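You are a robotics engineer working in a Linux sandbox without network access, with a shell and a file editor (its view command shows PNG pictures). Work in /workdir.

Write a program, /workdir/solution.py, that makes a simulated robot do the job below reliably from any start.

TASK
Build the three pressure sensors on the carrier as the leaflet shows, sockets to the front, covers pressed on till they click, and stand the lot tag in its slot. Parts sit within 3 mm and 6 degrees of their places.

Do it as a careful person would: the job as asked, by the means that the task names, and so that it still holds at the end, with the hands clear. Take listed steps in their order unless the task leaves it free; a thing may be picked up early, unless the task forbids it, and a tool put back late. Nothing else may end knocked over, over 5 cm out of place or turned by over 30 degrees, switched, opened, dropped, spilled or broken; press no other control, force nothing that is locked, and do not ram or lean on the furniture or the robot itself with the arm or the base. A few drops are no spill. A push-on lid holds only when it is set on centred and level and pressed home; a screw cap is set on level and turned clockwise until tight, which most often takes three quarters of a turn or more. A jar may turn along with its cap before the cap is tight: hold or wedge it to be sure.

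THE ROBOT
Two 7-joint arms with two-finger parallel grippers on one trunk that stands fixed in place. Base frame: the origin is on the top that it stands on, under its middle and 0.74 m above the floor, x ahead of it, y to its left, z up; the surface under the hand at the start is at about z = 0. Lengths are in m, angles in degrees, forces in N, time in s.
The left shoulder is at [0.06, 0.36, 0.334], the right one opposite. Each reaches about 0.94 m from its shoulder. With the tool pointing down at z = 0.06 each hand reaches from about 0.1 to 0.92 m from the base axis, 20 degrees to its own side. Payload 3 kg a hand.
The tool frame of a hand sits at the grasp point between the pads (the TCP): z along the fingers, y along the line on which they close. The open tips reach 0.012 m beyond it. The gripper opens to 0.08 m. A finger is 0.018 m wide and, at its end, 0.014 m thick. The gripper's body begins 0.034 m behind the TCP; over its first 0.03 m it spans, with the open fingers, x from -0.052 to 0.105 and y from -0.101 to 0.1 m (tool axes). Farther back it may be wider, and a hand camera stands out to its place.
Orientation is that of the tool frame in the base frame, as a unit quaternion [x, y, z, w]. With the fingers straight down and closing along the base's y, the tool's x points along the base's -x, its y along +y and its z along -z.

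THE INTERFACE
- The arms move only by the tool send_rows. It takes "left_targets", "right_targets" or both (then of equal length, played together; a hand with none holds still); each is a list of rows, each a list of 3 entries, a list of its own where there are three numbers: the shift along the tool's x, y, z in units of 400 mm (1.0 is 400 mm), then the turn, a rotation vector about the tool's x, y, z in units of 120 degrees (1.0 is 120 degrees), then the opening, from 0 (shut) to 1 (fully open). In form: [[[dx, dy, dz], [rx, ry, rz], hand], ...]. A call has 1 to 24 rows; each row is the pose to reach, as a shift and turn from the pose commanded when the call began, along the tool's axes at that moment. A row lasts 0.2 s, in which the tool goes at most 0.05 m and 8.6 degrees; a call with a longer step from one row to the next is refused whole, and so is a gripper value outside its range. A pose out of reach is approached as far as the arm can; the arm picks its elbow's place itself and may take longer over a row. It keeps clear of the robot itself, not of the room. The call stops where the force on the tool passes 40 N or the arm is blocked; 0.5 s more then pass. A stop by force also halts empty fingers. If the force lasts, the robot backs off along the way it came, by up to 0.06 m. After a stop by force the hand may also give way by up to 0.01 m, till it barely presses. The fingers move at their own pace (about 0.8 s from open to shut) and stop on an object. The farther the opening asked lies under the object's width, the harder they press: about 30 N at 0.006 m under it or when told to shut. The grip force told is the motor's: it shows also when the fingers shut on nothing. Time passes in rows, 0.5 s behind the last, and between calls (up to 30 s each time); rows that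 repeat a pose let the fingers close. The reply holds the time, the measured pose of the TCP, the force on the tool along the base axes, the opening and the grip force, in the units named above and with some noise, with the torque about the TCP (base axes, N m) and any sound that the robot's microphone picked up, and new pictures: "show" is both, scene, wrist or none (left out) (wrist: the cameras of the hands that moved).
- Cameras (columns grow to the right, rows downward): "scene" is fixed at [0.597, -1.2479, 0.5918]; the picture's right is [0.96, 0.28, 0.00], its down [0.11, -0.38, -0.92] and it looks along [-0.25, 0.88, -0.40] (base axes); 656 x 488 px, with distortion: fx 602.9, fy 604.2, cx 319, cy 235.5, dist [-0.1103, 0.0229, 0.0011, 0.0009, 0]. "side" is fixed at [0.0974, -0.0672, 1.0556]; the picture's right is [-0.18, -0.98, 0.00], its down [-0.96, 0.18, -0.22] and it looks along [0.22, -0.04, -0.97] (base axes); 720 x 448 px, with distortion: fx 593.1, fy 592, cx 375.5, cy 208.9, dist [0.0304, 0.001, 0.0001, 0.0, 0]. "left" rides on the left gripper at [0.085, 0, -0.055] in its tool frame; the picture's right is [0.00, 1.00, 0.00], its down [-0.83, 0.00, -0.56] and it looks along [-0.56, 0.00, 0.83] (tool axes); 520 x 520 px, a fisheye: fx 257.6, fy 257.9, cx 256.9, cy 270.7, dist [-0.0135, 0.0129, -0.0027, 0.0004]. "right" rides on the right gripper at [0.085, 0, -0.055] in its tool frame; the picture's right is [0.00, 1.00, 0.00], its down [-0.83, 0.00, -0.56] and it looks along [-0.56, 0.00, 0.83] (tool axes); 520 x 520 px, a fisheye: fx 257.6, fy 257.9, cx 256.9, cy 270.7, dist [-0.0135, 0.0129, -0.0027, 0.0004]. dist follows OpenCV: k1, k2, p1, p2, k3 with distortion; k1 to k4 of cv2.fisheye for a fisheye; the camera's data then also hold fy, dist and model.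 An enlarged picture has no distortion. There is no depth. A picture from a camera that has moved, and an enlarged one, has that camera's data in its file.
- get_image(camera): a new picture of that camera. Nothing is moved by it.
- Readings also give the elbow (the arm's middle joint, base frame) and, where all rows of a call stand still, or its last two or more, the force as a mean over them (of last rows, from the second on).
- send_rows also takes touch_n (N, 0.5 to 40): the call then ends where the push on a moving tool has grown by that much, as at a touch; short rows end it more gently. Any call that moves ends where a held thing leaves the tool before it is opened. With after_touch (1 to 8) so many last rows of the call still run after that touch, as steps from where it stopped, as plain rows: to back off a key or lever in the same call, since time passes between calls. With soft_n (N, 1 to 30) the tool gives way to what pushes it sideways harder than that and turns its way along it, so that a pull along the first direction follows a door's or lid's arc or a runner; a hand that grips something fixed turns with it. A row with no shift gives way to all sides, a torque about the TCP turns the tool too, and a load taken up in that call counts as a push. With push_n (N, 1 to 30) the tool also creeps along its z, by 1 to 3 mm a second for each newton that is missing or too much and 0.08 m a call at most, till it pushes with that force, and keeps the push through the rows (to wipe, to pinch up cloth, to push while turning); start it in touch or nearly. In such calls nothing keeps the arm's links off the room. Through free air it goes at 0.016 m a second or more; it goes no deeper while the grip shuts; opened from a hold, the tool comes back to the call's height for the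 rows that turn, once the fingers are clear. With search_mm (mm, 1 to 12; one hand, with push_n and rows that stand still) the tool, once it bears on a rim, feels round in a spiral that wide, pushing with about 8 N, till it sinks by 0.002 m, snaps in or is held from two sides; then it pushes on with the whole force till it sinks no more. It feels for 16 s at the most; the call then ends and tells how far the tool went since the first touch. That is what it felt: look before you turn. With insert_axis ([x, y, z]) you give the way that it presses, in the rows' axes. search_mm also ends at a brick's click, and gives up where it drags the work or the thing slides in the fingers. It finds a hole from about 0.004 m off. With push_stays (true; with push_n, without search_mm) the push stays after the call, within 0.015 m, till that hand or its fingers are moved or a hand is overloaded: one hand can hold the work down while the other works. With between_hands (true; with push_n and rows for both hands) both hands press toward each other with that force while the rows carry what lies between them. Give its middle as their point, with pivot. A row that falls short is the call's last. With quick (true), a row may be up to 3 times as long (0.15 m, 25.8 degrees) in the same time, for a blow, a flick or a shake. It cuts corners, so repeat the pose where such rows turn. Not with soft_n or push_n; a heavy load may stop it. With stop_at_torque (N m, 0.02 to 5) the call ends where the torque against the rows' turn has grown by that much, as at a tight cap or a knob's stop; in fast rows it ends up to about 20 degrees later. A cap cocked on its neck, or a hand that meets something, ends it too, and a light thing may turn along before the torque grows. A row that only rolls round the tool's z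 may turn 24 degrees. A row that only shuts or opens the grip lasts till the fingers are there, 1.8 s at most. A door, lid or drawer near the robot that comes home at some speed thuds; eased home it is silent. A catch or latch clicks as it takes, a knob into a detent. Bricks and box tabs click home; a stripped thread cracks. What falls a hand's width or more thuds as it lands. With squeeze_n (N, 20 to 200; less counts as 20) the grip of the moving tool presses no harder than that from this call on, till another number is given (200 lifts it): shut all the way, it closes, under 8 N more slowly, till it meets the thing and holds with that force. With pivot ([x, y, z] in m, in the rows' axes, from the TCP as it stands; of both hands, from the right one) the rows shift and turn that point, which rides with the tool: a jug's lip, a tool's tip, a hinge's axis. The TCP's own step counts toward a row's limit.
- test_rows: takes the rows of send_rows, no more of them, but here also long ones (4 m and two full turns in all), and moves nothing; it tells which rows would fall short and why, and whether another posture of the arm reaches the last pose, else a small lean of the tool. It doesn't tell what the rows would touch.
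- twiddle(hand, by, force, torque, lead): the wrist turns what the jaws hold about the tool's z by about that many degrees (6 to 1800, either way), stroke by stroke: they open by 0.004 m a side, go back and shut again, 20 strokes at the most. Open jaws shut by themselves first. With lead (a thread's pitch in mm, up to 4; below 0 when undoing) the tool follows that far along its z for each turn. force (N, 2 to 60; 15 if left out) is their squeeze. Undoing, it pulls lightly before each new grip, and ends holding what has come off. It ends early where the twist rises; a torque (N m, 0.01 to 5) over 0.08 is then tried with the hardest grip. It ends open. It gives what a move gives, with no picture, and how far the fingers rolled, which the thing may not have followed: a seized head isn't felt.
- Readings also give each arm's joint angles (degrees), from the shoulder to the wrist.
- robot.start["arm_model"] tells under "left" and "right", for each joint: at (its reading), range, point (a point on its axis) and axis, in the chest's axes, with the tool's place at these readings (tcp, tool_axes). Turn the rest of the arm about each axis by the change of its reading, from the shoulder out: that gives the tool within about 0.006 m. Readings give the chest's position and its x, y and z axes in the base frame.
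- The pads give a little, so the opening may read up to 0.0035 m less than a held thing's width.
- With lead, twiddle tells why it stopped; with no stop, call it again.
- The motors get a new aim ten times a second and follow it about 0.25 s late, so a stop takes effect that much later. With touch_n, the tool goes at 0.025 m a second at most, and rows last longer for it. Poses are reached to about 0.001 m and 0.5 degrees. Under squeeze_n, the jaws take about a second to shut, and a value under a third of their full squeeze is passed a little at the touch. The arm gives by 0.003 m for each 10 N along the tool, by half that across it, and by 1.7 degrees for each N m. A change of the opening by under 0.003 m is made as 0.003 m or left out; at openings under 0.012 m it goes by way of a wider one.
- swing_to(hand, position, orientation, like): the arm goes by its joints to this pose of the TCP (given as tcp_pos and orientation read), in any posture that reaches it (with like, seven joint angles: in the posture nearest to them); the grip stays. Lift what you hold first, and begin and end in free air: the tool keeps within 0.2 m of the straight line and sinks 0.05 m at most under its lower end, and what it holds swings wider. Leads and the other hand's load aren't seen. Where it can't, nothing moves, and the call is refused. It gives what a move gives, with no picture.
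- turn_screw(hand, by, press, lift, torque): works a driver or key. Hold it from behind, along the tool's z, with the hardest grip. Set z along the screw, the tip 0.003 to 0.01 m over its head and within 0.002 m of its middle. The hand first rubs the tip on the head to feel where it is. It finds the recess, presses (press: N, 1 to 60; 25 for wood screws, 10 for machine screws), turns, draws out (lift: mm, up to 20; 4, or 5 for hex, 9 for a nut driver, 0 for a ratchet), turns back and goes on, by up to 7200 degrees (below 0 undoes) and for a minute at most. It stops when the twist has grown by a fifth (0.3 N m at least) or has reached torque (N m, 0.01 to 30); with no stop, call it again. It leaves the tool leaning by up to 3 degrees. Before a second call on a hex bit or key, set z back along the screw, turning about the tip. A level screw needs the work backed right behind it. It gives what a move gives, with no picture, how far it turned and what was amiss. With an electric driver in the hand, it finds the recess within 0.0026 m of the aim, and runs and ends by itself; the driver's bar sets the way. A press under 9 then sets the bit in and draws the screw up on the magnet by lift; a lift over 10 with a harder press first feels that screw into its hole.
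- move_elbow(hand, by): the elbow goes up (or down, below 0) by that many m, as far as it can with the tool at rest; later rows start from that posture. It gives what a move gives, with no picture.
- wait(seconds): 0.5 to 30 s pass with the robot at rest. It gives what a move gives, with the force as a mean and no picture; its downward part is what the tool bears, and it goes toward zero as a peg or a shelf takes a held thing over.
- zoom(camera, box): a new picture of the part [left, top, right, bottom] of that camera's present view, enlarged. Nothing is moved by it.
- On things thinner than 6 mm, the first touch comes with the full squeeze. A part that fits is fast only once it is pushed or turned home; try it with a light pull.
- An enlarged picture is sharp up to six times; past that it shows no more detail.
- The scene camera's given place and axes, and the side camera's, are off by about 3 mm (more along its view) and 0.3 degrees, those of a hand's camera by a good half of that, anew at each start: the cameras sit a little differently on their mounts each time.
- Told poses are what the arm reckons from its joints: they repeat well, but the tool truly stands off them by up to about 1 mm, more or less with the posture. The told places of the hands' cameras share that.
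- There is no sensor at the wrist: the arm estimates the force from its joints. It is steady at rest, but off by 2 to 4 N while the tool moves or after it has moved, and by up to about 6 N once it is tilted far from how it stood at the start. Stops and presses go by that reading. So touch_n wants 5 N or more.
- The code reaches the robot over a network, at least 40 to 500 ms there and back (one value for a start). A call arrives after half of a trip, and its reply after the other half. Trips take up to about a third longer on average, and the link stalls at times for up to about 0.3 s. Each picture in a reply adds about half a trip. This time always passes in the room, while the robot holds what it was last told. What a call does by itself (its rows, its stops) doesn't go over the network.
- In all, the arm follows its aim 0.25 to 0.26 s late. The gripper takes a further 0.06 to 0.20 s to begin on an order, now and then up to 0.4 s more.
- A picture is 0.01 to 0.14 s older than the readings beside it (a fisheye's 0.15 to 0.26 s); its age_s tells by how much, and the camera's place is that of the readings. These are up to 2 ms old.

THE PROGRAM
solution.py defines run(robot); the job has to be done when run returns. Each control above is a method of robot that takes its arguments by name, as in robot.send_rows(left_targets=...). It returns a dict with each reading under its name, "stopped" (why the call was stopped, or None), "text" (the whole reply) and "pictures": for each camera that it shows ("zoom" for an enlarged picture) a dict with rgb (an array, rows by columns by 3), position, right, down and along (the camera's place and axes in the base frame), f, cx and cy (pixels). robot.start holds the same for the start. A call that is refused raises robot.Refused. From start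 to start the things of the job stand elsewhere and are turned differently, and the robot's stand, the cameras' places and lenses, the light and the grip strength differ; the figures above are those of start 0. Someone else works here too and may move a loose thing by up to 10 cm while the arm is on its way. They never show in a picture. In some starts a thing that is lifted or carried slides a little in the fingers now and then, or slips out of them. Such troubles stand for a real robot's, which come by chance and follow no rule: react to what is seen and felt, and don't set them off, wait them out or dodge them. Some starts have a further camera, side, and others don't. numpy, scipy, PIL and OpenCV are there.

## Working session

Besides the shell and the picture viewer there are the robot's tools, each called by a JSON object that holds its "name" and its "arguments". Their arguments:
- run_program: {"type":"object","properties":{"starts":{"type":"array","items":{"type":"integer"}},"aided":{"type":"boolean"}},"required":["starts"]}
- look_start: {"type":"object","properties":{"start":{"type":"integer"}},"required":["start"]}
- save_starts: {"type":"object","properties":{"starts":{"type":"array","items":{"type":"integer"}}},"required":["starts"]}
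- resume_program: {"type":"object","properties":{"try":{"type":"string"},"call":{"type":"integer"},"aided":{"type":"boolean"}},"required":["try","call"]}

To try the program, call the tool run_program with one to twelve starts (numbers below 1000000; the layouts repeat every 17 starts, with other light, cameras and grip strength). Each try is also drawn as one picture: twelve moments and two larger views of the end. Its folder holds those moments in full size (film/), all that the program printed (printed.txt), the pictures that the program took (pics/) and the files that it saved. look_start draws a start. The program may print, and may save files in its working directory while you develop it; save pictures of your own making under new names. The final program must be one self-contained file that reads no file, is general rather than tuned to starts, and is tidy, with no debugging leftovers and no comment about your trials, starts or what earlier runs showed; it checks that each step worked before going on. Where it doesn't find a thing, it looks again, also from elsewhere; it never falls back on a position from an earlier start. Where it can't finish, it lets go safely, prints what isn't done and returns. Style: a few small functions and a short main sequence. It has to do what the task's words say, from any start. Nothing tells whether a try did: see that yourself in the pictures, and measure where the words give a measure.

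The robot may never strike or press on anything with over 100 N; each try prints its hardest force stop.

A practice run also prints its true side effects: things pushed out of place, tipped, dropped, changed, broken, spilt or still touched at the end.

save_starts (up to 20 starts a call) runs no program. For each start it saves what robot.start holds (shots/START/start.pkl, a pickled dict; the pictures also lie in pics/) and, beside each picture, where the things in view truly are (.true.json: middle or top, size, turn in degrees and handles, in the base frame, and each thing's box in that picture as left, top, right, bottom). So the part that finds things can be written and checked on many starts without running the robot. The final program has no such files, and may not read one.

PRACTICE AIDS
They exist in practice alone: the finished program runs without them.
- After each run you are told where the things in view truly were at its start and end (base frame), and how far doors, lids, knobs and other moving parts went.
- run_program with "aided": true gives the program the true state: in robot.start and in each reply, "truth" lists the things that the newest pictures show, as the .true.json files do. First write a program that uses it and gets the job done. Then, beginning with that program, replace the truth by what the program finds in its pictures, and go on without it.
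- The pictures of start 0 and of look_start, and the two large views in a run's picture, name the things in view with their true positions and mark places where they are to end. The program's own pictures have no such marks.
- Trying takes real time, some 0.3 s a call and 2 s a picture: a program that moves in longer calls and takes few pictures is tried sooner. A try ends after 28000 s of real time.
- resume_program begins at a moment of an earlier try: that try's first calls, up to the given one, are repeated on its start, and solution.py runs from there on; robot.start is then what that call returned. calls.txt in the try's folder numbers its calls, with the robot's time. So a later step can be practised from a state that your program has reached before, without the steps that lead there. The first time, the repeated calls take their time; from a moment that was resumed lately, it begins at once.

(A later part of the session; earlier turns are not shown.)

{"name": "run_program", "arguments": {"starts": [57,58,59,60,61,62,63,64,65,66,67,68], "aided": false}}

```text
start 57: the program ran to its end; ended at 706 s after 468 calls; force stops 0; side effects: none; picture: runs/050_start57/film.png
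truly, at the start (base frame, m): lot tag middle [0.347, -0.393, 0.027], turned -104.0 degrees; white sensor housing middle [0.25, 0.311, 0.014], turned -77.0 degrees; pressure cell middle [0.219, -0.29, 0.01], turned -104.0 degrees; red sensor board middle [0.264, -0.449, 0.02], turned -104.0 degrees; black sensor housing middle [0.206, 0.42, 0.014], turned -88.0 degrees; pressure cell middle [0.203, -0.358, 0.01], turned -104.0 degrees; green sensor board middle [0.299, -0.305, 0.02], turned -104.0 degrees; blue sensor housing middle [0.243, 0.207, 0.014], turned -101.0 degrees; pressure cell middle [0.186, -0.426, 0.01], turned -104.0 degrees; yellow sensor board middle [0.282, -0.377, 0.02], turned -104.0 degrees; white sensor cover middle [0.369, 0.439, 0.005], turned -105.0 degrees; black sensor cover middle [0.411, 0.168, 0.005], turned -116.0 degrees; blue sensor cover middle [0.479, 0.306, 0.005], turned -80.0 degrees; leaflet middle [0.574, -0.119, 0.133], turned -93.0 degrees; sensor parts holder middle [0.259, -0.371, 0.008], turned -104.0 degrees
truly, at the end (base frame, m): lot tag middle [0.285, -0.154, 0.029], turned 0.0 degrees; white sensor housing middle [0.278, 0.086, 0.022], turned -90.0 degrees; pressure cell middle [0.286, 0.086, 0.016], turned 155.0 degrees; red sensor board middle [0.285, 0.086, 0.028], turned -90.0 degrees; black sensor housing middle [0.278, -0.005, 0.022], turned -90.0 degrees; pressure cell middle [0.286, -0.005, 0.016], turned -121.0 degrees; green sensor board middle [0.286, -0.004, 0.028], turned -90.0 degrees; blue sensor housing middle [0.278, -0.095, 0.022], turned -90.0 degrees; pressure cell middle [0.286, -0.095, 0.016], turned -60.0 degrees; yellow sensor board middle [0.286, -0.094, 0.028], turned -90.0 degrees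; white sensor cover middle [0.285, 0.086, 0.034], turned -90.0 degrees; black sensor cover middle [0.285, -0.005, 0.034], turned -90.0 degrees; blue sensor cover middle [0.285, -0.095, 0.034], turned -90.0 degrees; sensor parts holder middle [0.259, -0.371, 0.008], turned -104.0 degrees
blue cover: it slipped out of the fingers

start 58: the program ran to its end; ended at 683 s after 406 calls; force stops 0; side effects: none; picture: runs/050_start58/film.png
truly, at the start (base frame, m): lot tag middle [0.388, -0.307, 0.027], turned -112.0 degrees; white sensor housing middle [0.19, 0.405, 0.014], turned -102.0 degrees; pressure cell middle [0.276, -0.188, 0.01], turned -112.0 degrees; red sensor board middle [0.299, -0.351, 0.02], turned -112.0 degrees; black sensor housing middle [0.184, 0.53, 0.014], turned -81.0 degrees; pressure cell middle [0.251, -0.253, 0.01], turned -112.0 degrees; green sensor board middle [0.353, -0.214, 0.02], turned -112.0 degrees; blue sensor housing middle [0.276, 0.301, 0.014], turned -71.0 degrees; pressure cell middle [0.225, -0.318, 0.01], turned -112.0 degrees; yellow sensor board middle [0.326, -0.282, 0.02], turned -112.0 degrees; white sensor cover middle [0.322, 0.527, 0.005], turned -67.0 degrees; black sensor cover middle [0.38, 0.311, 0.005], turned -91.0 degrees; blue sensor cover middle [0.32, 0.434, 0.005], turned -96.0 degrees; leaflet middle [0.583, 0.201, 0.133], turned -94.0 degrees; sensor parts holder middle [0.305, -0.274, 0.008], turned -112.0 degrees
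truly, at the end (base frame, m): lot tag middle [0.285, -0.054, 0.029], turned -1.0 degrees; white sensor housing middle [0.278, 0.185, 0.022], turned -90.0 degrees; pressure cell middle [0.285, 0.095, 0.016], turned -109.0 degrees; red sensor board middle [0.285, 0.185, 0.028], turned -90.0 degrees; black sensor housing middle [0.278, 0.095, 0.022], turned -90.0 degrees; pressure cell middle [0.285, 0.006, 0.016], turned -114.0 degrees; green sensor board middle [0.285, 0.095, 0.028], turned -90.0 degrees; blue sensor housing middle [0.278, 0.005, 0.022], turned -90.0 degrees; pressure cell middle [0.285, 0.186, 0.016], turned -144.0 degrees; yellow sensor board middle [0.286, 0.005, 0.028], turned -90.0 degrees; white sensor cover middle [0.285, 0.185, 0.034], turned -90.0 degrees; black sensor cover middle [0.285, 0.095, 0.034], turned -90.0 degrees; blue sensor cover middle [0.285, 0.005, 0.034], turned -90.0 degrees; sensor parts holder middle [0.305, -0.274, 0.008], turned -111.0 degrees; leaflet middle [0.583, 0.201, 0.133], turned -94.0 degrees

start 59: the program ran to its end; ended at 714 s after 438 calls; force stops 0; side effects: none; picture: runs/050_start59/film.png
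truly, at the start (base frame, m): lot tag middle [0.427, -0.314, 0.027], turned -81.0 degrees; white sensor housing middle [0.261, 0.297, 0.014], turned -102.0 degrees; pressure cell middle [0.27, -0.268, 0.01], turned -81.0 degrees; red sensor board middle [0.372, -0.397, 0.02], turned -81.0 degrees; black sensor housing middle [0.206, 0.402, 0.014], turned -117.0 degrees; pressure cell middle [0.281, -0.337, 0.01], turned -81.0 degrees; green sensor board middle [0.349, -0.251, 0.02], turned -81.0 degrees; blue sensor housing middle [0.284, 0.192, 0.014], turned -94.0 degrees; pressure cell middle [0.292, -0.406, 0.01], turned -81.0 degrees; yellow sensor board middle [0.361, -0.324, 0.02], turned -81.0 degrees; white sensor cover middle [0.334, 0.435, 0.005], turned -71.0 degrees; black sensor cover middle [0.394, 0.205, 0.005], turned -78.0 degrees; blue sensor cover middle [0.431, 0.289, 0.005], turned -80.0 degrees; leaflet middle [0.605, 0.092, 0.133], turned -96.0 degrees; sensor parts holder middle [0.338, -0.328, 0.008], turned -81.0 degrees
truly, at the end (base frame, m): lot tag middle [0.285, -0.154, 0.029], turned 0.0 degrees; white sensor housing middle [0.278, 0.085, 0.022], turned -90.0 degrees; pressure cell middle [0.286, 0.085, 0.016], turned -108.0 degrees; red sensor board middle [0.286, 0.085, 0.028], turned -90.0 degrees; black sensor housing middle [0.278, -0.005, 0.022], turned -90.0 degrees; pressure cell middle [0.285, -0.005, 0.016], turned -75.0 degrees; green sensor board middle [0.285, -0.004, 0.028], turned -90.0 degrees; blue sensor housing middle [0.278, -0.095, 0.022], turned -90.0 degrees; pressure cell middle [0.285, -0.095, 0.016], turned -75.0 degrees; yellow sensor board middle [0.285, -0.096, 0.028], turned -90.0 degrees; white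 sensor cover middle [0.285, 0.085, 0.034], turned -90.0 degrees; black sensor cover middle [0.285, -0.005, 0.034], turned -90.0 degrees; blue sensor cover middle [0.285, -0.095, 0.034], turned -90.0 degrees; sensor parts holder middle [0.338, -0.328, 0.008], turned -81.0 degrees
blue housing: it is not where it was seen
cell of the blue housing: it slipped out of the fingers

start 60: the program ran to its end; ended at 682 s after 414 calls; force stops 0; side effects: none; picture: runs/050_start60/film.png
truly, at the start (base frame, m): lot tag middle [0.391, -0.391, 0.027], turned -113.0 degrees; white sensor housing middle [0.199, 0.295, 0.014], turned -78.0 degrees; pressure cell middle [0.282, -0.269, 0.01], turned -113.0 degrees; red sensor board middle [0.3, -0.433, 0.02], turned -113.0 degrees; black sensor housing middle [0.223, 0.427, 0.014], turned -97.0 degrees; pressure cell middle [0.254, -0.334, 0.01], turned -113.0 degrees; green sensor board middle [0.358, -0.297, 0.02], turned -113.0 degrees; blue sensor housing middle [0.253, 0.221, 0.014], turned -90.0 degrees; pressure cell middle [0.227, -0.398, 0.01], turned -113.0 degrees; yellow sensor board middle [0.329, -0.365, 0.02], turned -113.0 degrees; white sensor cover middle [0.5, 0.32, 0.005], turned -96.0 degrees; black sensor cover middle [0.423, 0.131, 0.005], turned -94.0 degrees; blue sensor cover middle [0.382, 0.358, 0.005], turned -53.0 degrees; leaflet middle [0.636, 0.012, 0.133], turned -92.0 degrees; sensor parts holder middle [0.308, -0.356, 0.008], turned -113.0 degrees
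truly, at the end (base frame, m): lot tag middle [0.285, -0.154, 0.029], turned 0.0 degrees; white sensor housing middle [0.278, 0.085, 0.022], turned -90.0 degrees; pressure cell middle [0.285, 0.085, 0.016], turned -102.0 degrees; red sensor board middle [0.285, 0.085, 0.028], turned -90.0 degrees; black sensor housing middle [0.278, -0.005, 0.022], turned -90.0 degrees; pressure cell middle [0.285, -0.005, 0.016], turned -120.0 degrees; green sensor board middle [0.285, -0.004, 0.028], turned -90.0 degrees; blue sensor housing middle [0.278, -0.095, 0.022], turned -90.0 degrees; pressure cell middle [0.285, -0.096, 0.016], turned -124.0 degrees; yellow sensor board middle [0.285, -0.095, 0.028], turned -90.0 degrees; white sensor cover middle [0.285, 0.085, 0.034], turned -90.0 degrees; black sensor cover middle [0.285, -0.005, 0.034], turned -90.0 degrees; blue sensor cover middle [0.285, -0.095, 0.034], turned -90.0 degrees; sensor parts holder middle [0.307, -0.356, 0.008], turned -113.0 degrees

start 61: the program ran to its end; ended at 1969 s after 887 calls; force stops 1, the hardest at 40 N; side effects: none; picture: runs/050_start61/film.png
truly, at the start (base frame, m): lot tag middle [0.372, -0.257, 0.027], turned -94.0 degrees; white sensor housing middle [0.2, 0.419, 0.014], turned -99.0 degrees; pressure cell middle [0.228, -0.178, 0.01], turned -94.0 degrees; red sensor board middle [0.3, -0.326, 0.02], turned -94.0 degrees; black sensor housing middle [0.185, 0.531, 0.014], turned -92.0 degrees; pressure cell middle [0.224, -0.247, 0.01], turned -94.0 degrees; green sensor board middle [0.309, -0.179, 0.02], turned -94.0 degrees; blue sensor housing middle [0.292, 0.329, 0.014], turned -122.0 degrees; pressure cell middle [0.219, -0.317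, 0.01], turned -94.0 degrees; yellow sensor board middle [0.305, -0.253, 0.02], turned -94.0 degrees; white sensor cover middle [0.305, 0.53, 0.005], turned -93.0 degrees; black sensor cover middle [0.428, 0.299, 0.005], turned -113.0 degrees; blue sensor cover middle [0.438, 0.403, 0.005], turned -83.0 degrees; leaflet middle [0.617, 0.125, 0.133], turned -89.0 degrees; sensor parts holder middle [0.282, -0.251, 0.008], turned -94.0 degrees
truly, at the end (base frame, m): lot tag middle [0.362, -0.264, 0.027], turned -95.0 degrees; white sensor housing middle [0.278, 0.185, 0.022], turned -90.0 degrees; pressure cell middle [0.286, 0.185, 0.016], turned -101.0 degrees; red sensor board middle [0.292, -0.331, 0.02], turned -95.0 degrees; black sensor housing middle [0.278, 0.095, 0.022], turned -90.0 degrees; pressure cell middle [0.286, 0.095, 0.016], turned -120.0 degrees; green sensor board middle [0.305, -0.184, 0.02], turned -95.0 degrees; blue sensor housing middle [0.278, 0.005, 0.022], turned -90.0 degrees; pressure cell middle [0.443, -0.311, 0.004], turned -133.0 degrees; yellow sensor board middle [0.291, -0.254, 0.02], turned -93.0 degrees; white sensor cover middle [0.305, 0.53, 0.005], turned -93.0 degrees; black sensor cover middle [0.428, 0.299, 0.005], turned -113.0 degrees; blue sensor cover middle [0.438, 0.403, 0.005], turned -83.0 degrees; sensor parts holder middle [0.275, -0.256, 0.008], turned -95.0 degrees
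cell of the blue housing: the fingers missed it
cell of the blue housing: the fingers missed it
cell of the blue housing: it is not where it was seen
cell of the blue housing: it is not where it was seen
cell of the blue housing: it is not where it was seen
cell of the blue housing: it is not where it was seen
cell of the blue housing: there was no room to grip it
cell of the blue housing: there was no room to grip it
cell of the blue housing: the fingers missed it
cell of the blue housing: it is not where it was seen
the cell of the blue housing could not be put in
Not done: cell of the blue housing, red board, green board, yellow board, white cover, black cover, blue cover, lot tag

start 62: the program ran to its end; ended at 606 s after 405 calls; force stops 0; side effects: none; picture: runs/050_start62/film.png
truly, at the start (base frame, m): lot tag middle [0.386, -0.42, 0.027], turned -70.0 degrees; white sensor housing middle [0.153, 0.227, 0.014], turned -118.0 degrees; pressure cell middle [0.223, -0.403, 0.01], turned -70.0 degrees; red sensor board middle [0.347, -0.512, 0.02], turned -70.0 degrees; black sensor housing middle [0.267, 0.212, 0.014], turned -65.0 degrees; pressure cell middle [0.246, -0.469, 0.01], turned -70.0 degrees; green sensor board middle [0.298, -0.372, 0.02], turned -70.0 degrees; blue sensor housing middle [0.211, 0.104, 0.014], turned -66.0 degrees; pressure cell middle [0.27, -0.535, 0.01], turned -70.0 degrees; yellow sensor board middle [0.323, -0.442, 0.02], turned -70.0 degrees; white sensor cover middle [0.304, 0.35, 0.005], turned -95.0 degrees; black sensor cover middle [0.397, 0.081, 0.005], turned -83.0 degrees; blue sensor cover middle [0.387, 0.177, 0.005], turned -95.0 degrees; leaflet middle [0.622, -0.234,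 0.133], turned -86.0 degrees; sensor parts holder middle [0.301, -0.45, 0.008], turned -70.0 degrees
truly, at the end (base frame, m): lot tag middle [0.285, -0.254, 0.029], turned 0.0 degrees; white sensor housing middle [0.278, -0.015, 0.022], turned -90.0 degrees; pressure cell middle [0.284, -0.015, 0.016], turned -94.0 degrees; red sensor board middle [0.285, -0.015, 0.028], turned -90.0 degrees; black sensor housing middle [0.277, -0.105, 0.022], turned -90.0 degrees; pressure cell middle [0.285, -0.106, 0.016], turned -60.0 degrees; green sensor board middle [0.285, -0.106, 0.028], turned -90.0 degrees; blue sensor housing middle [0.278, -0.195, 0.022], turned -90.0 degrees; pressure cell middle [0.286, -0.195, 0.016], turned -71.0 degrees; yellow sensor board middle [0.286, -0.196, 0.028], turned -90.0 degrees; white sensor cover middle [0.285, -0.015, 0.034], turned -90.0 degrees; black sensor cover middle [0.284, -0.105, 0.034], turned -90.0 degrees; blue sensor cover middle [0.285, -0.195, 0.034], turned -90.0 degrees; sensor parts holder middle [0.301, -0.45, 0.008], turned -70.0 degrees; leaflet middle [0.622, -0.234, 0.133], turned -86.0 degrees

start 63: the program ran to its end; ended at 785 s after 430 calls; force stops 0; side effects: none; picture: runs/050_start63/film.png
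truly, at the start (base frame, m): lot tag middle [0.397, -0.23, 0.027], turned -63.0 degrees; white sensor housing middle [0.248, 0.409, 0.014], turned -85.0 degrees; pressure cell middle [0.233, -0.234, 0.01], turned -63.0 degrees; red sensor board middle [0.37, -0.326, 0.02], turned -63.0 degrees; black sensor housing middle [0.287, 0.521, 0.014], turned -71.0 degrees; pressure cell middle [0.265, -0.297, 0.01], turned -63.0 degrees; green sensor board middle [0.304, -0.194, 0.02], turned -63.0 degrees; blue sensor housing middle [0.138, 0.177, 0.014], turned -104.0 degrees; pressure cell middle [0.296, -0.359, 0.01], turned -63.0 degrees; yellow sensor board middle [0.337, -0.26, 0.02], turned -63.0 degrees; white sensor cover middle [0.422, 0.499, 0.005], turned -88.0 degrees; black sensor cover middle [0.42, 0.297, 0.005], turned -81.0 degrees; blue sensor cover middle [0.398, 0.403, 0.005], turned -66.0 degrees; leaflet middle [0.615, 0.036, 0.133], turned -84.0 degrees; sensor parts holder middle [0.317, -0.271, 0.008], turned -63.0 degrees
truly, at the end (base frame, m): lot tag middle [0.285, -0.054, 0.029], turned 0.0 degrees; white sensor housing middle [0.278, 0.185, 0.022], turned -90.0 degrees; pressure cell middle [0.286, 0.186, 0.016], turned -95.0 degrees; red sensor board middle [0.286, 0.186, 0.028], turned -90.0 degrees; black sensor housing middle [0.278, 0.095, 0.022], turned -90.0 degrees; pressure cell middle [0.285, 0.095, 0.016], turned -65.0 degrees; green sensor board middle [0.285, 0.096, 0.028], turned -90.0 degrees; blue sensor housing middle [0.278, 0.005, 0.022], turned -90.0 degrees; pressure cell middle [0.285, 0.004, 0.016], turned -96.0 degrees; yellow sensor board middle [0.285, 0.005, 0.028], turned -90.0 degrees; white sensor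 cover middle [0.285, 0.185, 0.034], turned -90.0 degrees; black sensor cover middle [0.285, 0.095, 0.034], turned -90.0 degrees; blue sensor cover middle [0.285, 0.005, 0.034], turned -90.0 degrees; sensor parts holder middle [0.316, -0.271, 0.008], turned -63.0 degrees
white housing: it is not where it was seen

start 64: the program ran to its end; ended at 835 s after 523 calls; force stops 0; side effects: none; picture: runs/050_start64/film.png
truly, at the start (base frame, m): lot tag middle [0.356, -0.266, 0.027], turned -63.0 degrees; white sensor housing middle [0.208, 0.364, 0.014], turned -102.0 degrees; pressure cell middle [0.192, -0.27, 0.01], turned -63.0 degrees; red sensor board middle [0.329, -0.362, 0.02], turned -63.0 degrees; black sensor housing middle [0.293, 0.457, 0.014], turned -105.0 degrees; pressure cell middle [0.223, -0.332, 0.01], turned -63.0 degrees; green sensor board middle [0.263, -0.23, 0.02], turned -63.0 degrees; blue sensor housing middle [0.238, 0.278, 0.014], turned -97.0 degrees; pressure cell middle [0.254, -0.395, 0.01], turned -63.0 degrees; yellow sensor board middle [0.296, -0.296, 0.02], turned -63.0 degrees; white sensor cover middle [0.449, 0.472, 0.005], turned -71.0 degrees; black sensor cover middle [0.502, 0.204, 0.005], turned -91.0 degrees; blue sensor cover middle [0.488, 0.309, 0.005], turned -65.0 degrees; leaflet middle [0.587, -0.051, 0.133], turned -89.0 degrees; sensor parts holder middle [0.275, -0.306, 0.008], turned -63.0 degrees
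truly, at the end (base frame, m): lot tag middle [0.285, -0.104, 0.029], turned 0.0 degrees; white sensor housing middle [0.278, 0.135, 0.022], turned -90.0 degrees; pressure cell middle [0.285, 0.135, 0.016], turned -71.0 degrees; red sensor board middle [0.286, 0.135, 0.028], turned -90.0 degrees; black sensor housing middle [0.278, 0.045, 0.022], turned -90.0 degrees; pressure cell middle [0.285, 0.045, 0.016], turned -73.0 degrees; green sensor board middle [0.285, 0.046, 0.028], turned -90.0 degrees; blue sensor housing middle [0.278, -0.045, 0.022], turned -90.0 degrees; pressure cell middle [0.285, -0.046, 0.016], turned -60.0 degrees; yellow sensor board middle [0.285, -0.046, 0.028], turned -90.0 degrees; white sensor cover middle [0.285, 0.135, 0.034], turned -90.0 degrees; black sensor cover middle [0.285, 0.045, 0.034], turned -90.0 degrees; blue sensor cover middle [0.285, -0.045, 0.034], turned -90.0 degrees; sensor parts holder middle [0.275, -0.306, 0.008], turned -64.0 degrees
white cover: it slipped out of the fingers
white cover: it is not in its seat
black cover: it slipped out of the fingers
lot tag: it slipped out of the fingers

start 65: the program ran to its end; ended at 643 s after 419 calls; force stops 0; side effects: none; picture: runs/050_start65/film.png
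truly, at the start (base frame, m): lot tag middle [0.472, -0.266, 0.027], turned -94.0 degrees; white sensor housing middle [0.195, 0.412, 0.014], turned -84.0 degrees; pressure cell middle [0.329, -0.186, 0.01], turned -94.0 degrees; red sensor board middle [0.4, -0.335, 0.02], turned -94.0 degrees; black sensor housing middle [0.142, 0.489, 0.014], turned -81.0 degrees; pressure cell middle [0.324, -0.256, 0.01], turned -94.0 degrees; green sensor board middle [0.41, -0.188, 0.02], turned -94.0 degrees; blue sensor housing middle [0.26, 0.341, 0.014], turned -87.0 degrees; pressure cell middle [0.32, -0.326, 0.01], turned -94.0 degrees; yellow sensor board middle [0.405, -0.262, 0.02], turned -94.0 degrees; white sensor cover middle [0.515, 0.44, 0.005], turned -87.0 degrees; black sensor cover middle [0.438, 0.297, 0.005], turned -94.0 degrees; blue sensor cover middle [0.361, 0.46, 0.005], turned -62.0 degrees; leaflet middle [0.623, 0.113, 0.133], turned -95.0 degrees; sensor parts holder middle [0.382, -0.26, 0.008], turned -94.0 degrees
truly, at the end (base frame, m): lot tag middle [0.285, -0.054, 0.029], turned 0.0 degrees; white sensor housing middle [0.278, 0.185, 0.022], turned -90.0 degrees; pressure cell middle [0.285, 0.186, 0.016], turned -95.0 degrees; red sensor board middle [0.286, 0.186, 0.028], turned -90.0 degrees; black sensor housing middle [0.278, 0.095, 0.022], turned -90.0 degrees; pressure cell middle [0.285, 0.095, 0.016], turned -101.0 degrees; green sensor board middle [0.286, 0.096, 0.028], turned -90.0 degrees; blue sensor housing middle [0.278, 0.005, 0.022], turned -90.0 degrees; pressure cell middle [0.286, 0.005, 0.016], turned -118.0 degrees; yellow sensor board middle [0.286, 0.005, 0.028], turned -90.0 degrees; white sensor cover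 middle [0.285, 0.185, 0.034], turned -90.0 degrees; black sensor cover middle [0.285, 0.095, 0.034], turned -90.0 degrees; blue sensor cover middle [0.285, 0.005, 0.034], turned -90.0 degrees; sensor parts holder middle [0.382, -0.26, 0.008], turned -94.0 degrees
white housing: it slipped out of the fingers
white cover: it slipped out of the fingers

start 66: the program ran to its end; ended at 587 s after 376 calls; force stops 0; side effects: none; picture: runs/050_start66/film.png
truly, at the start (base frame, m): lot tag middle [0.42, -0.3, 0.027], turned -121.0 degrees; white sensor housing middle [0.238, 0.407, 0.014], turned -110.0 degrees; pressure cell middle [0.33, -0.164, 0.01], turned -121.0 degrees; red sensor board middle [0.325, -0.329, 0.02], turned -121.0 degrees; black sensor housing middle [0.262, 0.499, 0.014], turned -112.0 degrees; pressure cell middle [0.294, -0.224, 0.01], turned -121.0 degrees; green sensor board middle [0.401, -0.202, 0.02], turned -121.0 degrees; blue sensor housing middle [0.246, 0.295, 0.014], turned -98.0 degrees; pressure cell middle [0.258, -0.284, 0.01], turned -121.0 degrees; yellow sensor board middle [0.363, -0.266, 0.02], turned -121.0 degrees; white sensor cover middle [0.402, 0.529, 0.005], turned -98.0 degrees; black sensor cover middle [0.412, 0.24, 0.005], turned -78.0 degrees; blue sensor cover middle [0.433, 0.377, 0.005], turned -78.0 degrees; leaflet middle [0.593, 0.157, 0.133], turned -91.0 degrees; sensor parts holder middle [0.343, -0.254, 0.008], turned -121.0 degrees
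truly, at the end (base frame, m): lot tag middle [0.285, -0.054, 0.029], turned 1.0 degrees; white sensor housing middle [0.278, 0.185, 0.022], turned -90.0 degrees; pressure cell middle [0.285, 0.185, 0.016], turned -120.0 degrees; red sensor board middle [0.284, 0.185, 0.028], turned -90.0 degrees; black sensor housing middle [0.278, 0.095, 0.022], turned -90.0 degrees; pressure cell middle [0.285, 0.095, 0.016], turned -120.0 degrees; green sensor board middle [0.285, 0.095, 0.028], turned -90.0 degrees; blue sensor housing middle [0.278, 0.005, 0.022], turned -90.0 degrees; pressure cell middle [0.286, 0.004, 0.016], turned -131.0 degrees; yellow sensor board middle [0.285, 0.005, 0.028], turned -90.0 degrees; white sensor cover middle [0.285, 0.185, 0.034], turned -90.0 degrees; black sensor cover middle [0.285, 0.095, 0.034], turned -90.0 degrees; blue sensor cover middle [0.285, 0.005, 0.034], turned -90.0 degrees; sensor parts holder middle [0.343, -0.254, 0.008], turned -121.0 degrees

start 67: the program ran to its end; ended at 856 s after 518 calls; force stops 0; side effects: none; picture: runs/050_start67/film.png
truly, at the start (base frame, m): lot tag middle [0.426, -0.438, 0.027], turned -74.0 degrees; white sensor housing middle [0.155, 0.225, 0.014], turned -89.0 degrees; pressure cell middle [0.265, -0.411, 0.01], turned -74.0 degrees; red sensor board middle [0.382, -0.528, 0.02], turned -74.0 degrees; black sensor housing middle [0.239, 0.315, 0.014], turned -128.0 degrees; pressure cell middle [0.284, -0.479, 0.01], turned -74.0 degrees; green sensor board middle [0.342, -0.385, 0.02], turned -74.0 degrees; blue sensor housing middle [0.246, 0.125, 0.014], turned -118.0 degrees; pressure cell middle [0.303, -0.546, 0.01], turned -74.0 degrees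; yellow sensor board middle [0.362, -0.457, 0.02], turned -74.0 degrees; white sensor cover middle [0.365, 0.309, 0.005], turned -96.0 degrees; black sensor cover middle [0.397, 0.057, 0.005], turned -125.0 degrees; blue sensor cover middle [0.373, 0.172, 0.005], turned -78.0 degrees; leaflet middle [0.607, -0.008, 0.133], turned -81.0 degrees; sensor parts holder middle [0.34, -0.463, 0.008], turned -74.0 degrees
truly, at the end (base frame, m): lot tag middle [0.285, -0.254, 0.029], turned 0.0 degrees; white sensor housing middle [0.278, -0.015, 0.022], turned -90.0 degrees; pressure cell middle [0.285, -0.014, 0.016], turned -63.0 degrees; red sensor board middle [0.286, -0.014, 0.028], turned -90.0 degrees; black sensor housing middle [0.278, -0.105, 0.022], turned -90.0 degrees; green sensor board middle [0.285, -0.105, 0.028], turned -90.0 degrees; blue sensor housing middle [0.278, -0.195, 0.022], turned -90.0 degrees; yellow sensor board middle [0.285, -0.195, 0.028], turned -90.0 degrees; white sensor cover middle [0.285, -0.015, 0.034], turned -90.0 degrees; black sensor cover middle [0.285, -0.105, 0.034], turned -90.0 degrees; blue sensor cover middle [0.285, -0.195, 0.034], turned -90.0 degrees; sensor parts holder middle [0.339, -0.463, 0.008], turned -74.0 degrees
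white housing: it slipped out of the fingers
white housing: it slipped out of the fingers
cell of the black housing: it slipped out of the fingers

start 68: the program ran to its end; ended at 597 s after 364 calls; force stops 0; side effects: none; picture: runs/050_start68/film.png
truly, at the start (base frame, m): lot tag middle [0.478, -0.402, 0.027], turned -89.0 degrees; white sensor housing middle [0.271, 0.202, 0.014], turned -97.0 degrees; pressure cell middle [0.329, -0.336, 0.01], turned -89.0 degrees; red sensor board middle [0.413, -0.478, 0.02], turned -89.0 degrees; black sensor housing middle [0.161, 0.237, 0.014], turned -118.0 degrees; pressure cell middle [0.33, -0.406, 0.01], turned -89.0 degrees; green sensor board middle [0.409, -0.33, 0.02], turned -89.0 degrees; blue sensor housing middle [0.149, 0.034, 0.014], turned -105.0 degrees; pressure cell middle [0.332, -0.476, 0.01], turned -89.0 degrees; yellow sensor board middle [0.411, -0.404, 0.02], turned -89.0 degrees; white sensor cover middle [0.404, 0.28, 0.005], turned -90.0 degrees; black sensor cover middle [0.306, 0.088, 0.005], turned -89.0 degrees; blue sensor cover middle [0.388, 0.182, 0.005], turned -92.0 degrees; leaflet middle [0.638, -0.168, 0.133], turned -89.0 degrees; sensor parts holder middle [0.388, -0.404, 0.008], turned -89.0 degrees
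truly, at the end (base frame, m): lot tag middle [0.285, -0.254, 0.029], turned 1.0 degrees; white sensor housing middle [0.278, -0.015, 0.022], turned -90.0 degrees; pressure cell middle [0.285, -0.016, 0.016], turned -91.0 degrees; red sensor board middle [0.286, -0.016, 0.028], turned -90.0 degrees; black sensor housing middle [0.278, -0.105, 0.022], turned -90.0 degrees; pressure cell middle [0.285, -0.105, 0.016], turned -90.0 degrees; green sensor board middle [0.286, -0.105, 0.028], turned -90.0 degrees; blue sensor housing middle [0.278, -0.195, 0.022], turned -90.0 degrees; pressure cell middle [0.286, -0.196, 0.016], turned -89.0 degrees; yellow sensor board middle [0.286, -0.196, 0.028], turned -90.0 degrees; white sensor cover middle [0.285, -0.015, 0.034], turned -90.0 degrees; black sensor cover middle [0.285, -0.105, 0.034], turned -90.0 degrees; blue sensor cover middle [0.285, -0.195, 0.034], turned -90.0 degrees; sensor parts holder middle [0.388, -0.404, 0.008], turned -89.0 degrees
```

```bash
cd /workdir; md5sum solution.py; ls runs/050_start61 runs/050_start61/film; ls runs/050_start61/pics | grep png | tr '\n' ' '; echo; head -c 600 runs/050_start61/calls.txt; echo; ls runs/050_start67/pics | grep png | tr '\n' ' '; cat dev/mont.py
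```

```text
544a195a0ee0e057741480b77af7cd23  solution.py
runs/050_start61:
calls.txt
film
film.png
pics
printed.txt
solution.py

runs/050_start61/film:
00_0s.png
01_55s.png
02_108s.png
03_174s.png
04_278s.png
05_399s.png
06_662s.png
07_881s.png
08_1103s.png
09_1377s.png
10_1632s.png
11_1969s.png
000_left.png 000_right.png 000_scene.png 000_side.png 009_left.png 017_right.png 021_right.png 029_left.png 033_left.png 039_left.png 045_left.png 054_right.png 063_left.png 071_left.png 072_zoom.png 081_left.png 082_zoom.png 091_left.png 099_left.png 100_zoom.png 108_left.png 109_zoom.png 117_left.png 125_left.png 126_zoom.png 134_left.png 135_zoom.png 143_right.png 162_right.png 169_right.png 170_zoom.png 178_right.png 179_zoom.png 184_right.png 201_right.png 209_right.png 210_zoom.png 218_right.png 219_zoom.png 223_right.png 241_right.png 254_right.png 257_right.png 258_zoom.png 261_right.png 262_zoom.png 266_right.png 267_zoom.png 270_right.png 271_zoom.png 274_right.png 275_zoom.png 279_right.png 280_zoom.png 288_right.png 300_right.png 304_right.png 305_zoom.png 308_right.png 309_zoom.png 312_right.png 313_zoom.png 317_right.png 318_zoom.png 323_right.png 330_right.png 333_right.png 334_zoom.png 337_right.png 338_zoom.png 343_right.png 350_right.png 353_right.png 354_zoom.png 357_right.png 358_zoom.png 362_right.png 363_zoom.png 366_right.png 367_zoom.png 370_right.png 371_zoom.png 374_right.png 375_zoom.png 379_right.png 380_zoom.png 383_right.png 384_zoom.png 387_right.png 388_zoom.png 391_right.png 392_zoom.png 396_right.png 397_zoom.png 400_right.png 401_zoom.png 404_right.png 405_zoom.png 408_right.png 409_zoom.png 415_right.png 418_right.png 419_zoom.png 422_right.png 423_zoom.png 426_right.png 427_zoom.png 430_right.png 431_zoom.png 436_right.png 440_right.png 441_zoom.png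 444_right.png 445_zoom.png 448_right.png 449_zoom.png 452_right.png 453_zoom.png 459_right.png 462_right.png 463_zoom.png 466_right.png 467_zoom.png 470_right.png 471_zoom.png 474_right.png 475_zoom.png 478_right.png 479_zoom.png 482_right.png 483_zoom.png 487_right.png 488_zoom.png 491_right.png 492_zoom.png 496_right.png 503_right.png 506_right.png 507_zoom.png 510_right.png 511_zoom.png 515_right.png 516_zoom.png 519_right.png 520_zoom.png 523_right.png 524_zoom.png 527_right.png 528_zoom.png 531_right.png 532_zoom.png 536_right.png 537_zoom.png 540_right.png 541_zoom.png 544_right.png 545_zoom.png 548_right.png 549_zoom.png 552_right.png 553_zoom.png 557_right.png 558_zoom.png 561_right.png 562_zoom.png 567_right.png 570_right.png 571_zoom.png 574_right.png 575_zoom.png 580_right.png 583_right.png 584_zoom.png 587_right.png 588_zoom.png 592_right.png 593_zoom.png 596_right.png 597_zoom.png 602_right.png 605_right.png 606_zoom.png 609_right.png 610_zoom.png 613_right.png 614_zoom.png 617_right.png 618_zoom.png 622_right.png 623_zoom.png 626_right.png 627_zoom.png 630_right.png 631_zoom.png 634_right.png 635_zoom.png 639_right.png 647_right.png 650_right.png 651_zoom.png 654_right.png 655_zoom.png 659_right.png 664_right.png 668_right.png 672_right.png 680_right.png 683_right.png 684_zoom.png 687_right.png 688_zoom.png 691_right.png 692_zoom.png 695_right.png 696_zoom.png 699_right.png 700_zoom.png 703_right.png 704_zoom.png 708_right.png 709_zoom.png 712_right.png 713_zoom.png 716_right.png 717_zoom.png 720_right.png 721_zoom.png 724_right.png 725_zoom.png 728_right.png 729_zoom.png 732_right.png 733_zoom.png 736_right.png 737_zoom.png 743_right.png 746_right.png 747_zoom.png 750_right.png 751_zoom.png 756_right.png 759_right.png 760_zoom.png 763_right.png 764_zoom.png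 769_right.png 772_right.png 773_zoom.png 776_right.png 777_zoom.png 780_right.png 781_zoom.png 784_right.png 785_zoom.png 789_right.png 790_zoom.png 793_right.png 794_zoom.png 797_right.png 798_zoom.png 801_right.png 802_zoom.png 805_right.png 806_zoom.png 809_right.png 810_zoom.png 814_right.png 819_right.png 823_right.png 827_right.png 834_right.png 837_right.png 838_zoom.png 841_right.png 842_zoom.png 846_right.png 847_zoom.png 850_right.png 851_zoom.png 854_right.png 855_zoom.png 858_right.png 859_zoom.png 862_right.png 863_zoom.png 866_right.png 867_zoom.png 870_right.png 871_zoom.png 874_right.png 875_zoom.png 879_right.png 892_right.png 895_right.png 896_zoom.png 899_right.png 900_zoom.png 903_right.png 904_zoom.png 907_right.png 908_zoom.png 911_right.png 912_zoom.png 915_right.png 916_zoom.png 919_right.png 920_zoom.png 923_right.png 924_zoom.png 927_right.png 928_zoom.png 932_right.png 933_zoom.png 936_right.png 937_zoom.png 940_right.png 941_zoom.png 945_right.png 
1 1.2 s send_rows
2 2.8 s swing_to
3 3.7 s send_rows
4 4.5 s send_rows
5 5.8 s swing_to
6 7.0 s send_rows
7 8.1 s wait
8 8.2 s get_image
9 14.6 s send_rows
10 17.3 s swing_to
11 18.1 s send_rows
12 23.2 s send_rows
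13 24.3 s wait
14 24.4 s get_image
15 29.4 s send_rows
16 30.5 s wait
17 30.6 s get_image
18 32.9 s send_rows
19 35.8 s swing_to
20 36.6 s send_rows
21 41.1 s send_rows
22 42.3 s wait
23 42.6 s get_image
24 47.6 s send_rows
25 48.7 s wait
26 48.8 s get_image
27 51.6 s send_rows
28 55.1 s swing_to
29 56.3 s send_rows
30 57.4 s wait
31 57.5 s get_image
32 58.8 s send_rows
33 60.9 s sw
000_left.png 000_right.png 000_scene.png 000_side.png 009_left.png 017_right.png 021_right.png 029_left.png 033_left.png 039_left.png 045_left.png 054_right.png 063_left.png 072_left.png 073_zoom.png 081_left.png 082_zoom.png 087_left.png 095_left.png 096_zoom.png 105_left.png 106_zoom.png 110_left.png 123_left.png 127_left.png 128_zoom.png 131_left.png 132_zoom.png 137_left.png 150_left.png 154_left.png 155_zoom.png 158_left.png 159_zoom.png 164_left.png 172_left.png 173_zoom.png 180_left.png 181_zoom.png 189_right.png 206_right.png 214_right.png 215_zoom.png 223_right.png 224_zoom.png 231_right.png 250_right.png 263_right.png 266_right.png 267_zoom.png 270_right.png 271_zoom.png 276_right.png 301_right.png 304_right.png 305_zoom.png 308_right.png 309_zoom.png 314_right.png 334_right.png 341_right.png 342_zoom.png 350_right.png 351_zoom.png 355_right.png 362_right.png 363_zoom.png 371_right.png 372_zoom.png 379_right.png 386_right.png 387_zoom.png 395_right.png 396_zoom.png 400_right.png 407_right.png 408_zoom.png 416_right.png 417_zoom.png 424_right.png 431_right.png 432_zoom.png 440_right.png 441_zoom.png 448_left.png 455_left.png 456_zoom.png 464_left.png 465_zoom.png 478_left.png 485_left.png 486_zoom.png 493_left.png 495_zoom.png 509_left.png 516_left.png 517_zoom.png 524_left.png 525_zoom.png 543_right.png 550_right.png 551_zoom.png 559_right.png 560_zoom.png import sys, cv2, numpy as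 np
def mont(ims, cols, size=None):
    if size: ims=[cv2.resize(i,(size,int(size*i.shape[0]/i.shape[1])),interpolation=cv2.INTER_AREA if size<i.shape[1] else cv2.INTER_CUBIC) for i in ims]
    h=max(i.shape[0] for i in ims); w=max(i.shape[1] for i in ims)
    rows=(len(ims)+cols-1)//cols
    out=np.zeros((rows*h,cols*w,3),np.uint8)
    for k,i in enumerate(ims):
        if i.ndim==2: i=cv2.cvtColor(i,cv2.COLOR_GRAY2BGR)
        out[k//cols*h:k//cols*h+i.shape[0],k%cols*w:k%cols*w+i.shape[1]]=i
    return out
if __name__=='__main__':
    out,cols,size,rot=sys.argv[1],int(sys.argv[2]),int(sys.argv[3]),int(sys.argv[4])
    ims=[]
    for f in sys.argv[5:]:
        i=cv2.imread(f)
        if rot: i=i[::-1,::-1].copy()
        cv2.putText(i,f.split('/')[-1][:-4],(4,14),0,0.45,(0,255,255),1)
        ims.append(i)
    cv2.imwrite(out,mont(ims,cols,size))
```

View /workdir/runs/050_start61/film.png

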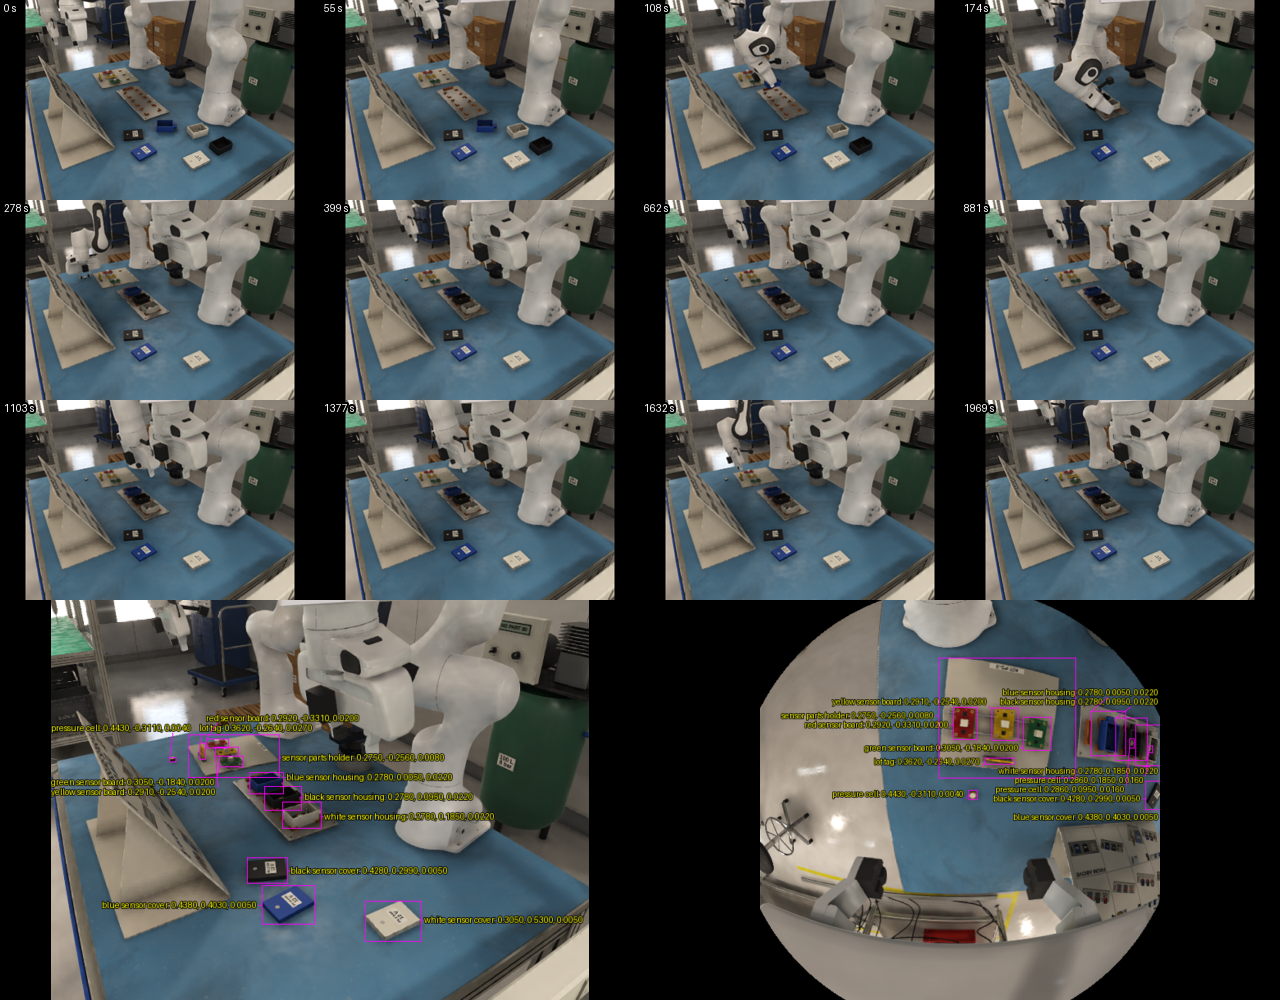

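```bash
cd /workdir; rm -f v/a.png; P=runs/050_start61/pics; python3 dev/mont.py v/a.png 4 400 1 $P/223_right.png $P/241_right.png $P/254_right.png $P/258_zoom.png $P/262_zoom.png $P/267_zoom.png $P/271_zoom.png $P/275_zoom.png $P/280_zoom.png $P/288_right.png $P/300_right.png $P/305_zoom.png $P/309_zoom.png $P/313_zoom.png $P/318_zoom.png $P/323_right.png; awk '$1>=205 && $1<=300' runs/050_start61/calls.txt | tr '\n' ';'
```

```text
205 322.5 s test_rows;206 327.9 s send_rows;207 329.0 s wait;208 329.1 s get_image;209 330.4 s send_rows;210 333.2 s send_rows;211 334.4 s send_rows;212 335.6 s send_rows;213 336.9 s send_rows;214 337.7 s send_rows;215 339.1 s send_rows;216 341.3 s send_rows;217 344.3 s swing_to;218 345.7 s send_rows;219 346.9 s wait;220 347.0 s get_image;221 349.5 s send_rows;222 350.6 s wait;223 350.8 s get_image;224 350.9 s zoom;225 353.2 s send_rows;226 354.4 s wait;227 354.5 s get_image;228 354.7 s zoom;229 378.5 s send_rows;230 379.6 s wait;231 379.7 s get_image;232 379.9 s zoom;233 382.3 s send_rows;234 383.4 s wait;235 383.6 s get_image;236 383.8 s zoom;237 395.2 s send_rows;238 396.4 s wait;239 396.5 s get_image;240 396.7 s zoom;241 399.0 s send_rows;242 400.1 s wait;243 400.2 s get_image;244 400.4 s zoom;245 425.6 s test_rows;246 426.0 s test_rows;247 426.5 s test_rows;248 426.6 s test_rows;249 429.5 s send_rows;250 430.6 s wait;251 430.7 s get_image;252 432.2 s send_rows;253 434.6 s send_rows;254 435.8 s send_rows;255 437.1 s send_rows;256 438.2 s send_rows;257 439.0 s send_rows;258 440.2 s send_rows;259 442.2 s send_rows;260 443.6 s swing_to;261 444.9 s send_rows;262 446.0 s wait;263 446.1 s get_image;264 447.9 s send_rows;265 449.0 s wait;266 449.1 s get_image;267 449.3 s zoom;268 451.6 s send_rows;269 452.7 s wait;270 452.8 s get_image;271 453.1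 s zoom;272 470.6 s send_rows;273 471.7 s wait;274 471.8 s get_image;275 472.0 s zoom;276 474.3 s send_rows;277 475.4 s wait;278 475.5 s get_image;279 475.7 s zoom;280 505.9 s test_rows;281 508.2 s send_rows;282 509.3 s wait;283 509.4 s get_image;284 510.4 s send_rows;285 511.8 s send_rows;286 514.0 s send_rows;287 515.1 s swing_to;288 516.3 s send_rows;289 517.5 s wait;290 517.6 s get_image;291 519.5 s send_rows;292 520.6 s wait;293 520.7 s get_image;294 520.9 s zoom;295 523.2 s send_rows;296 524.3 s wait;297 524.4 s get_image;298 524.6 s zoom;299 553.5 s test_rows;300 555.9 s send_rows;
```

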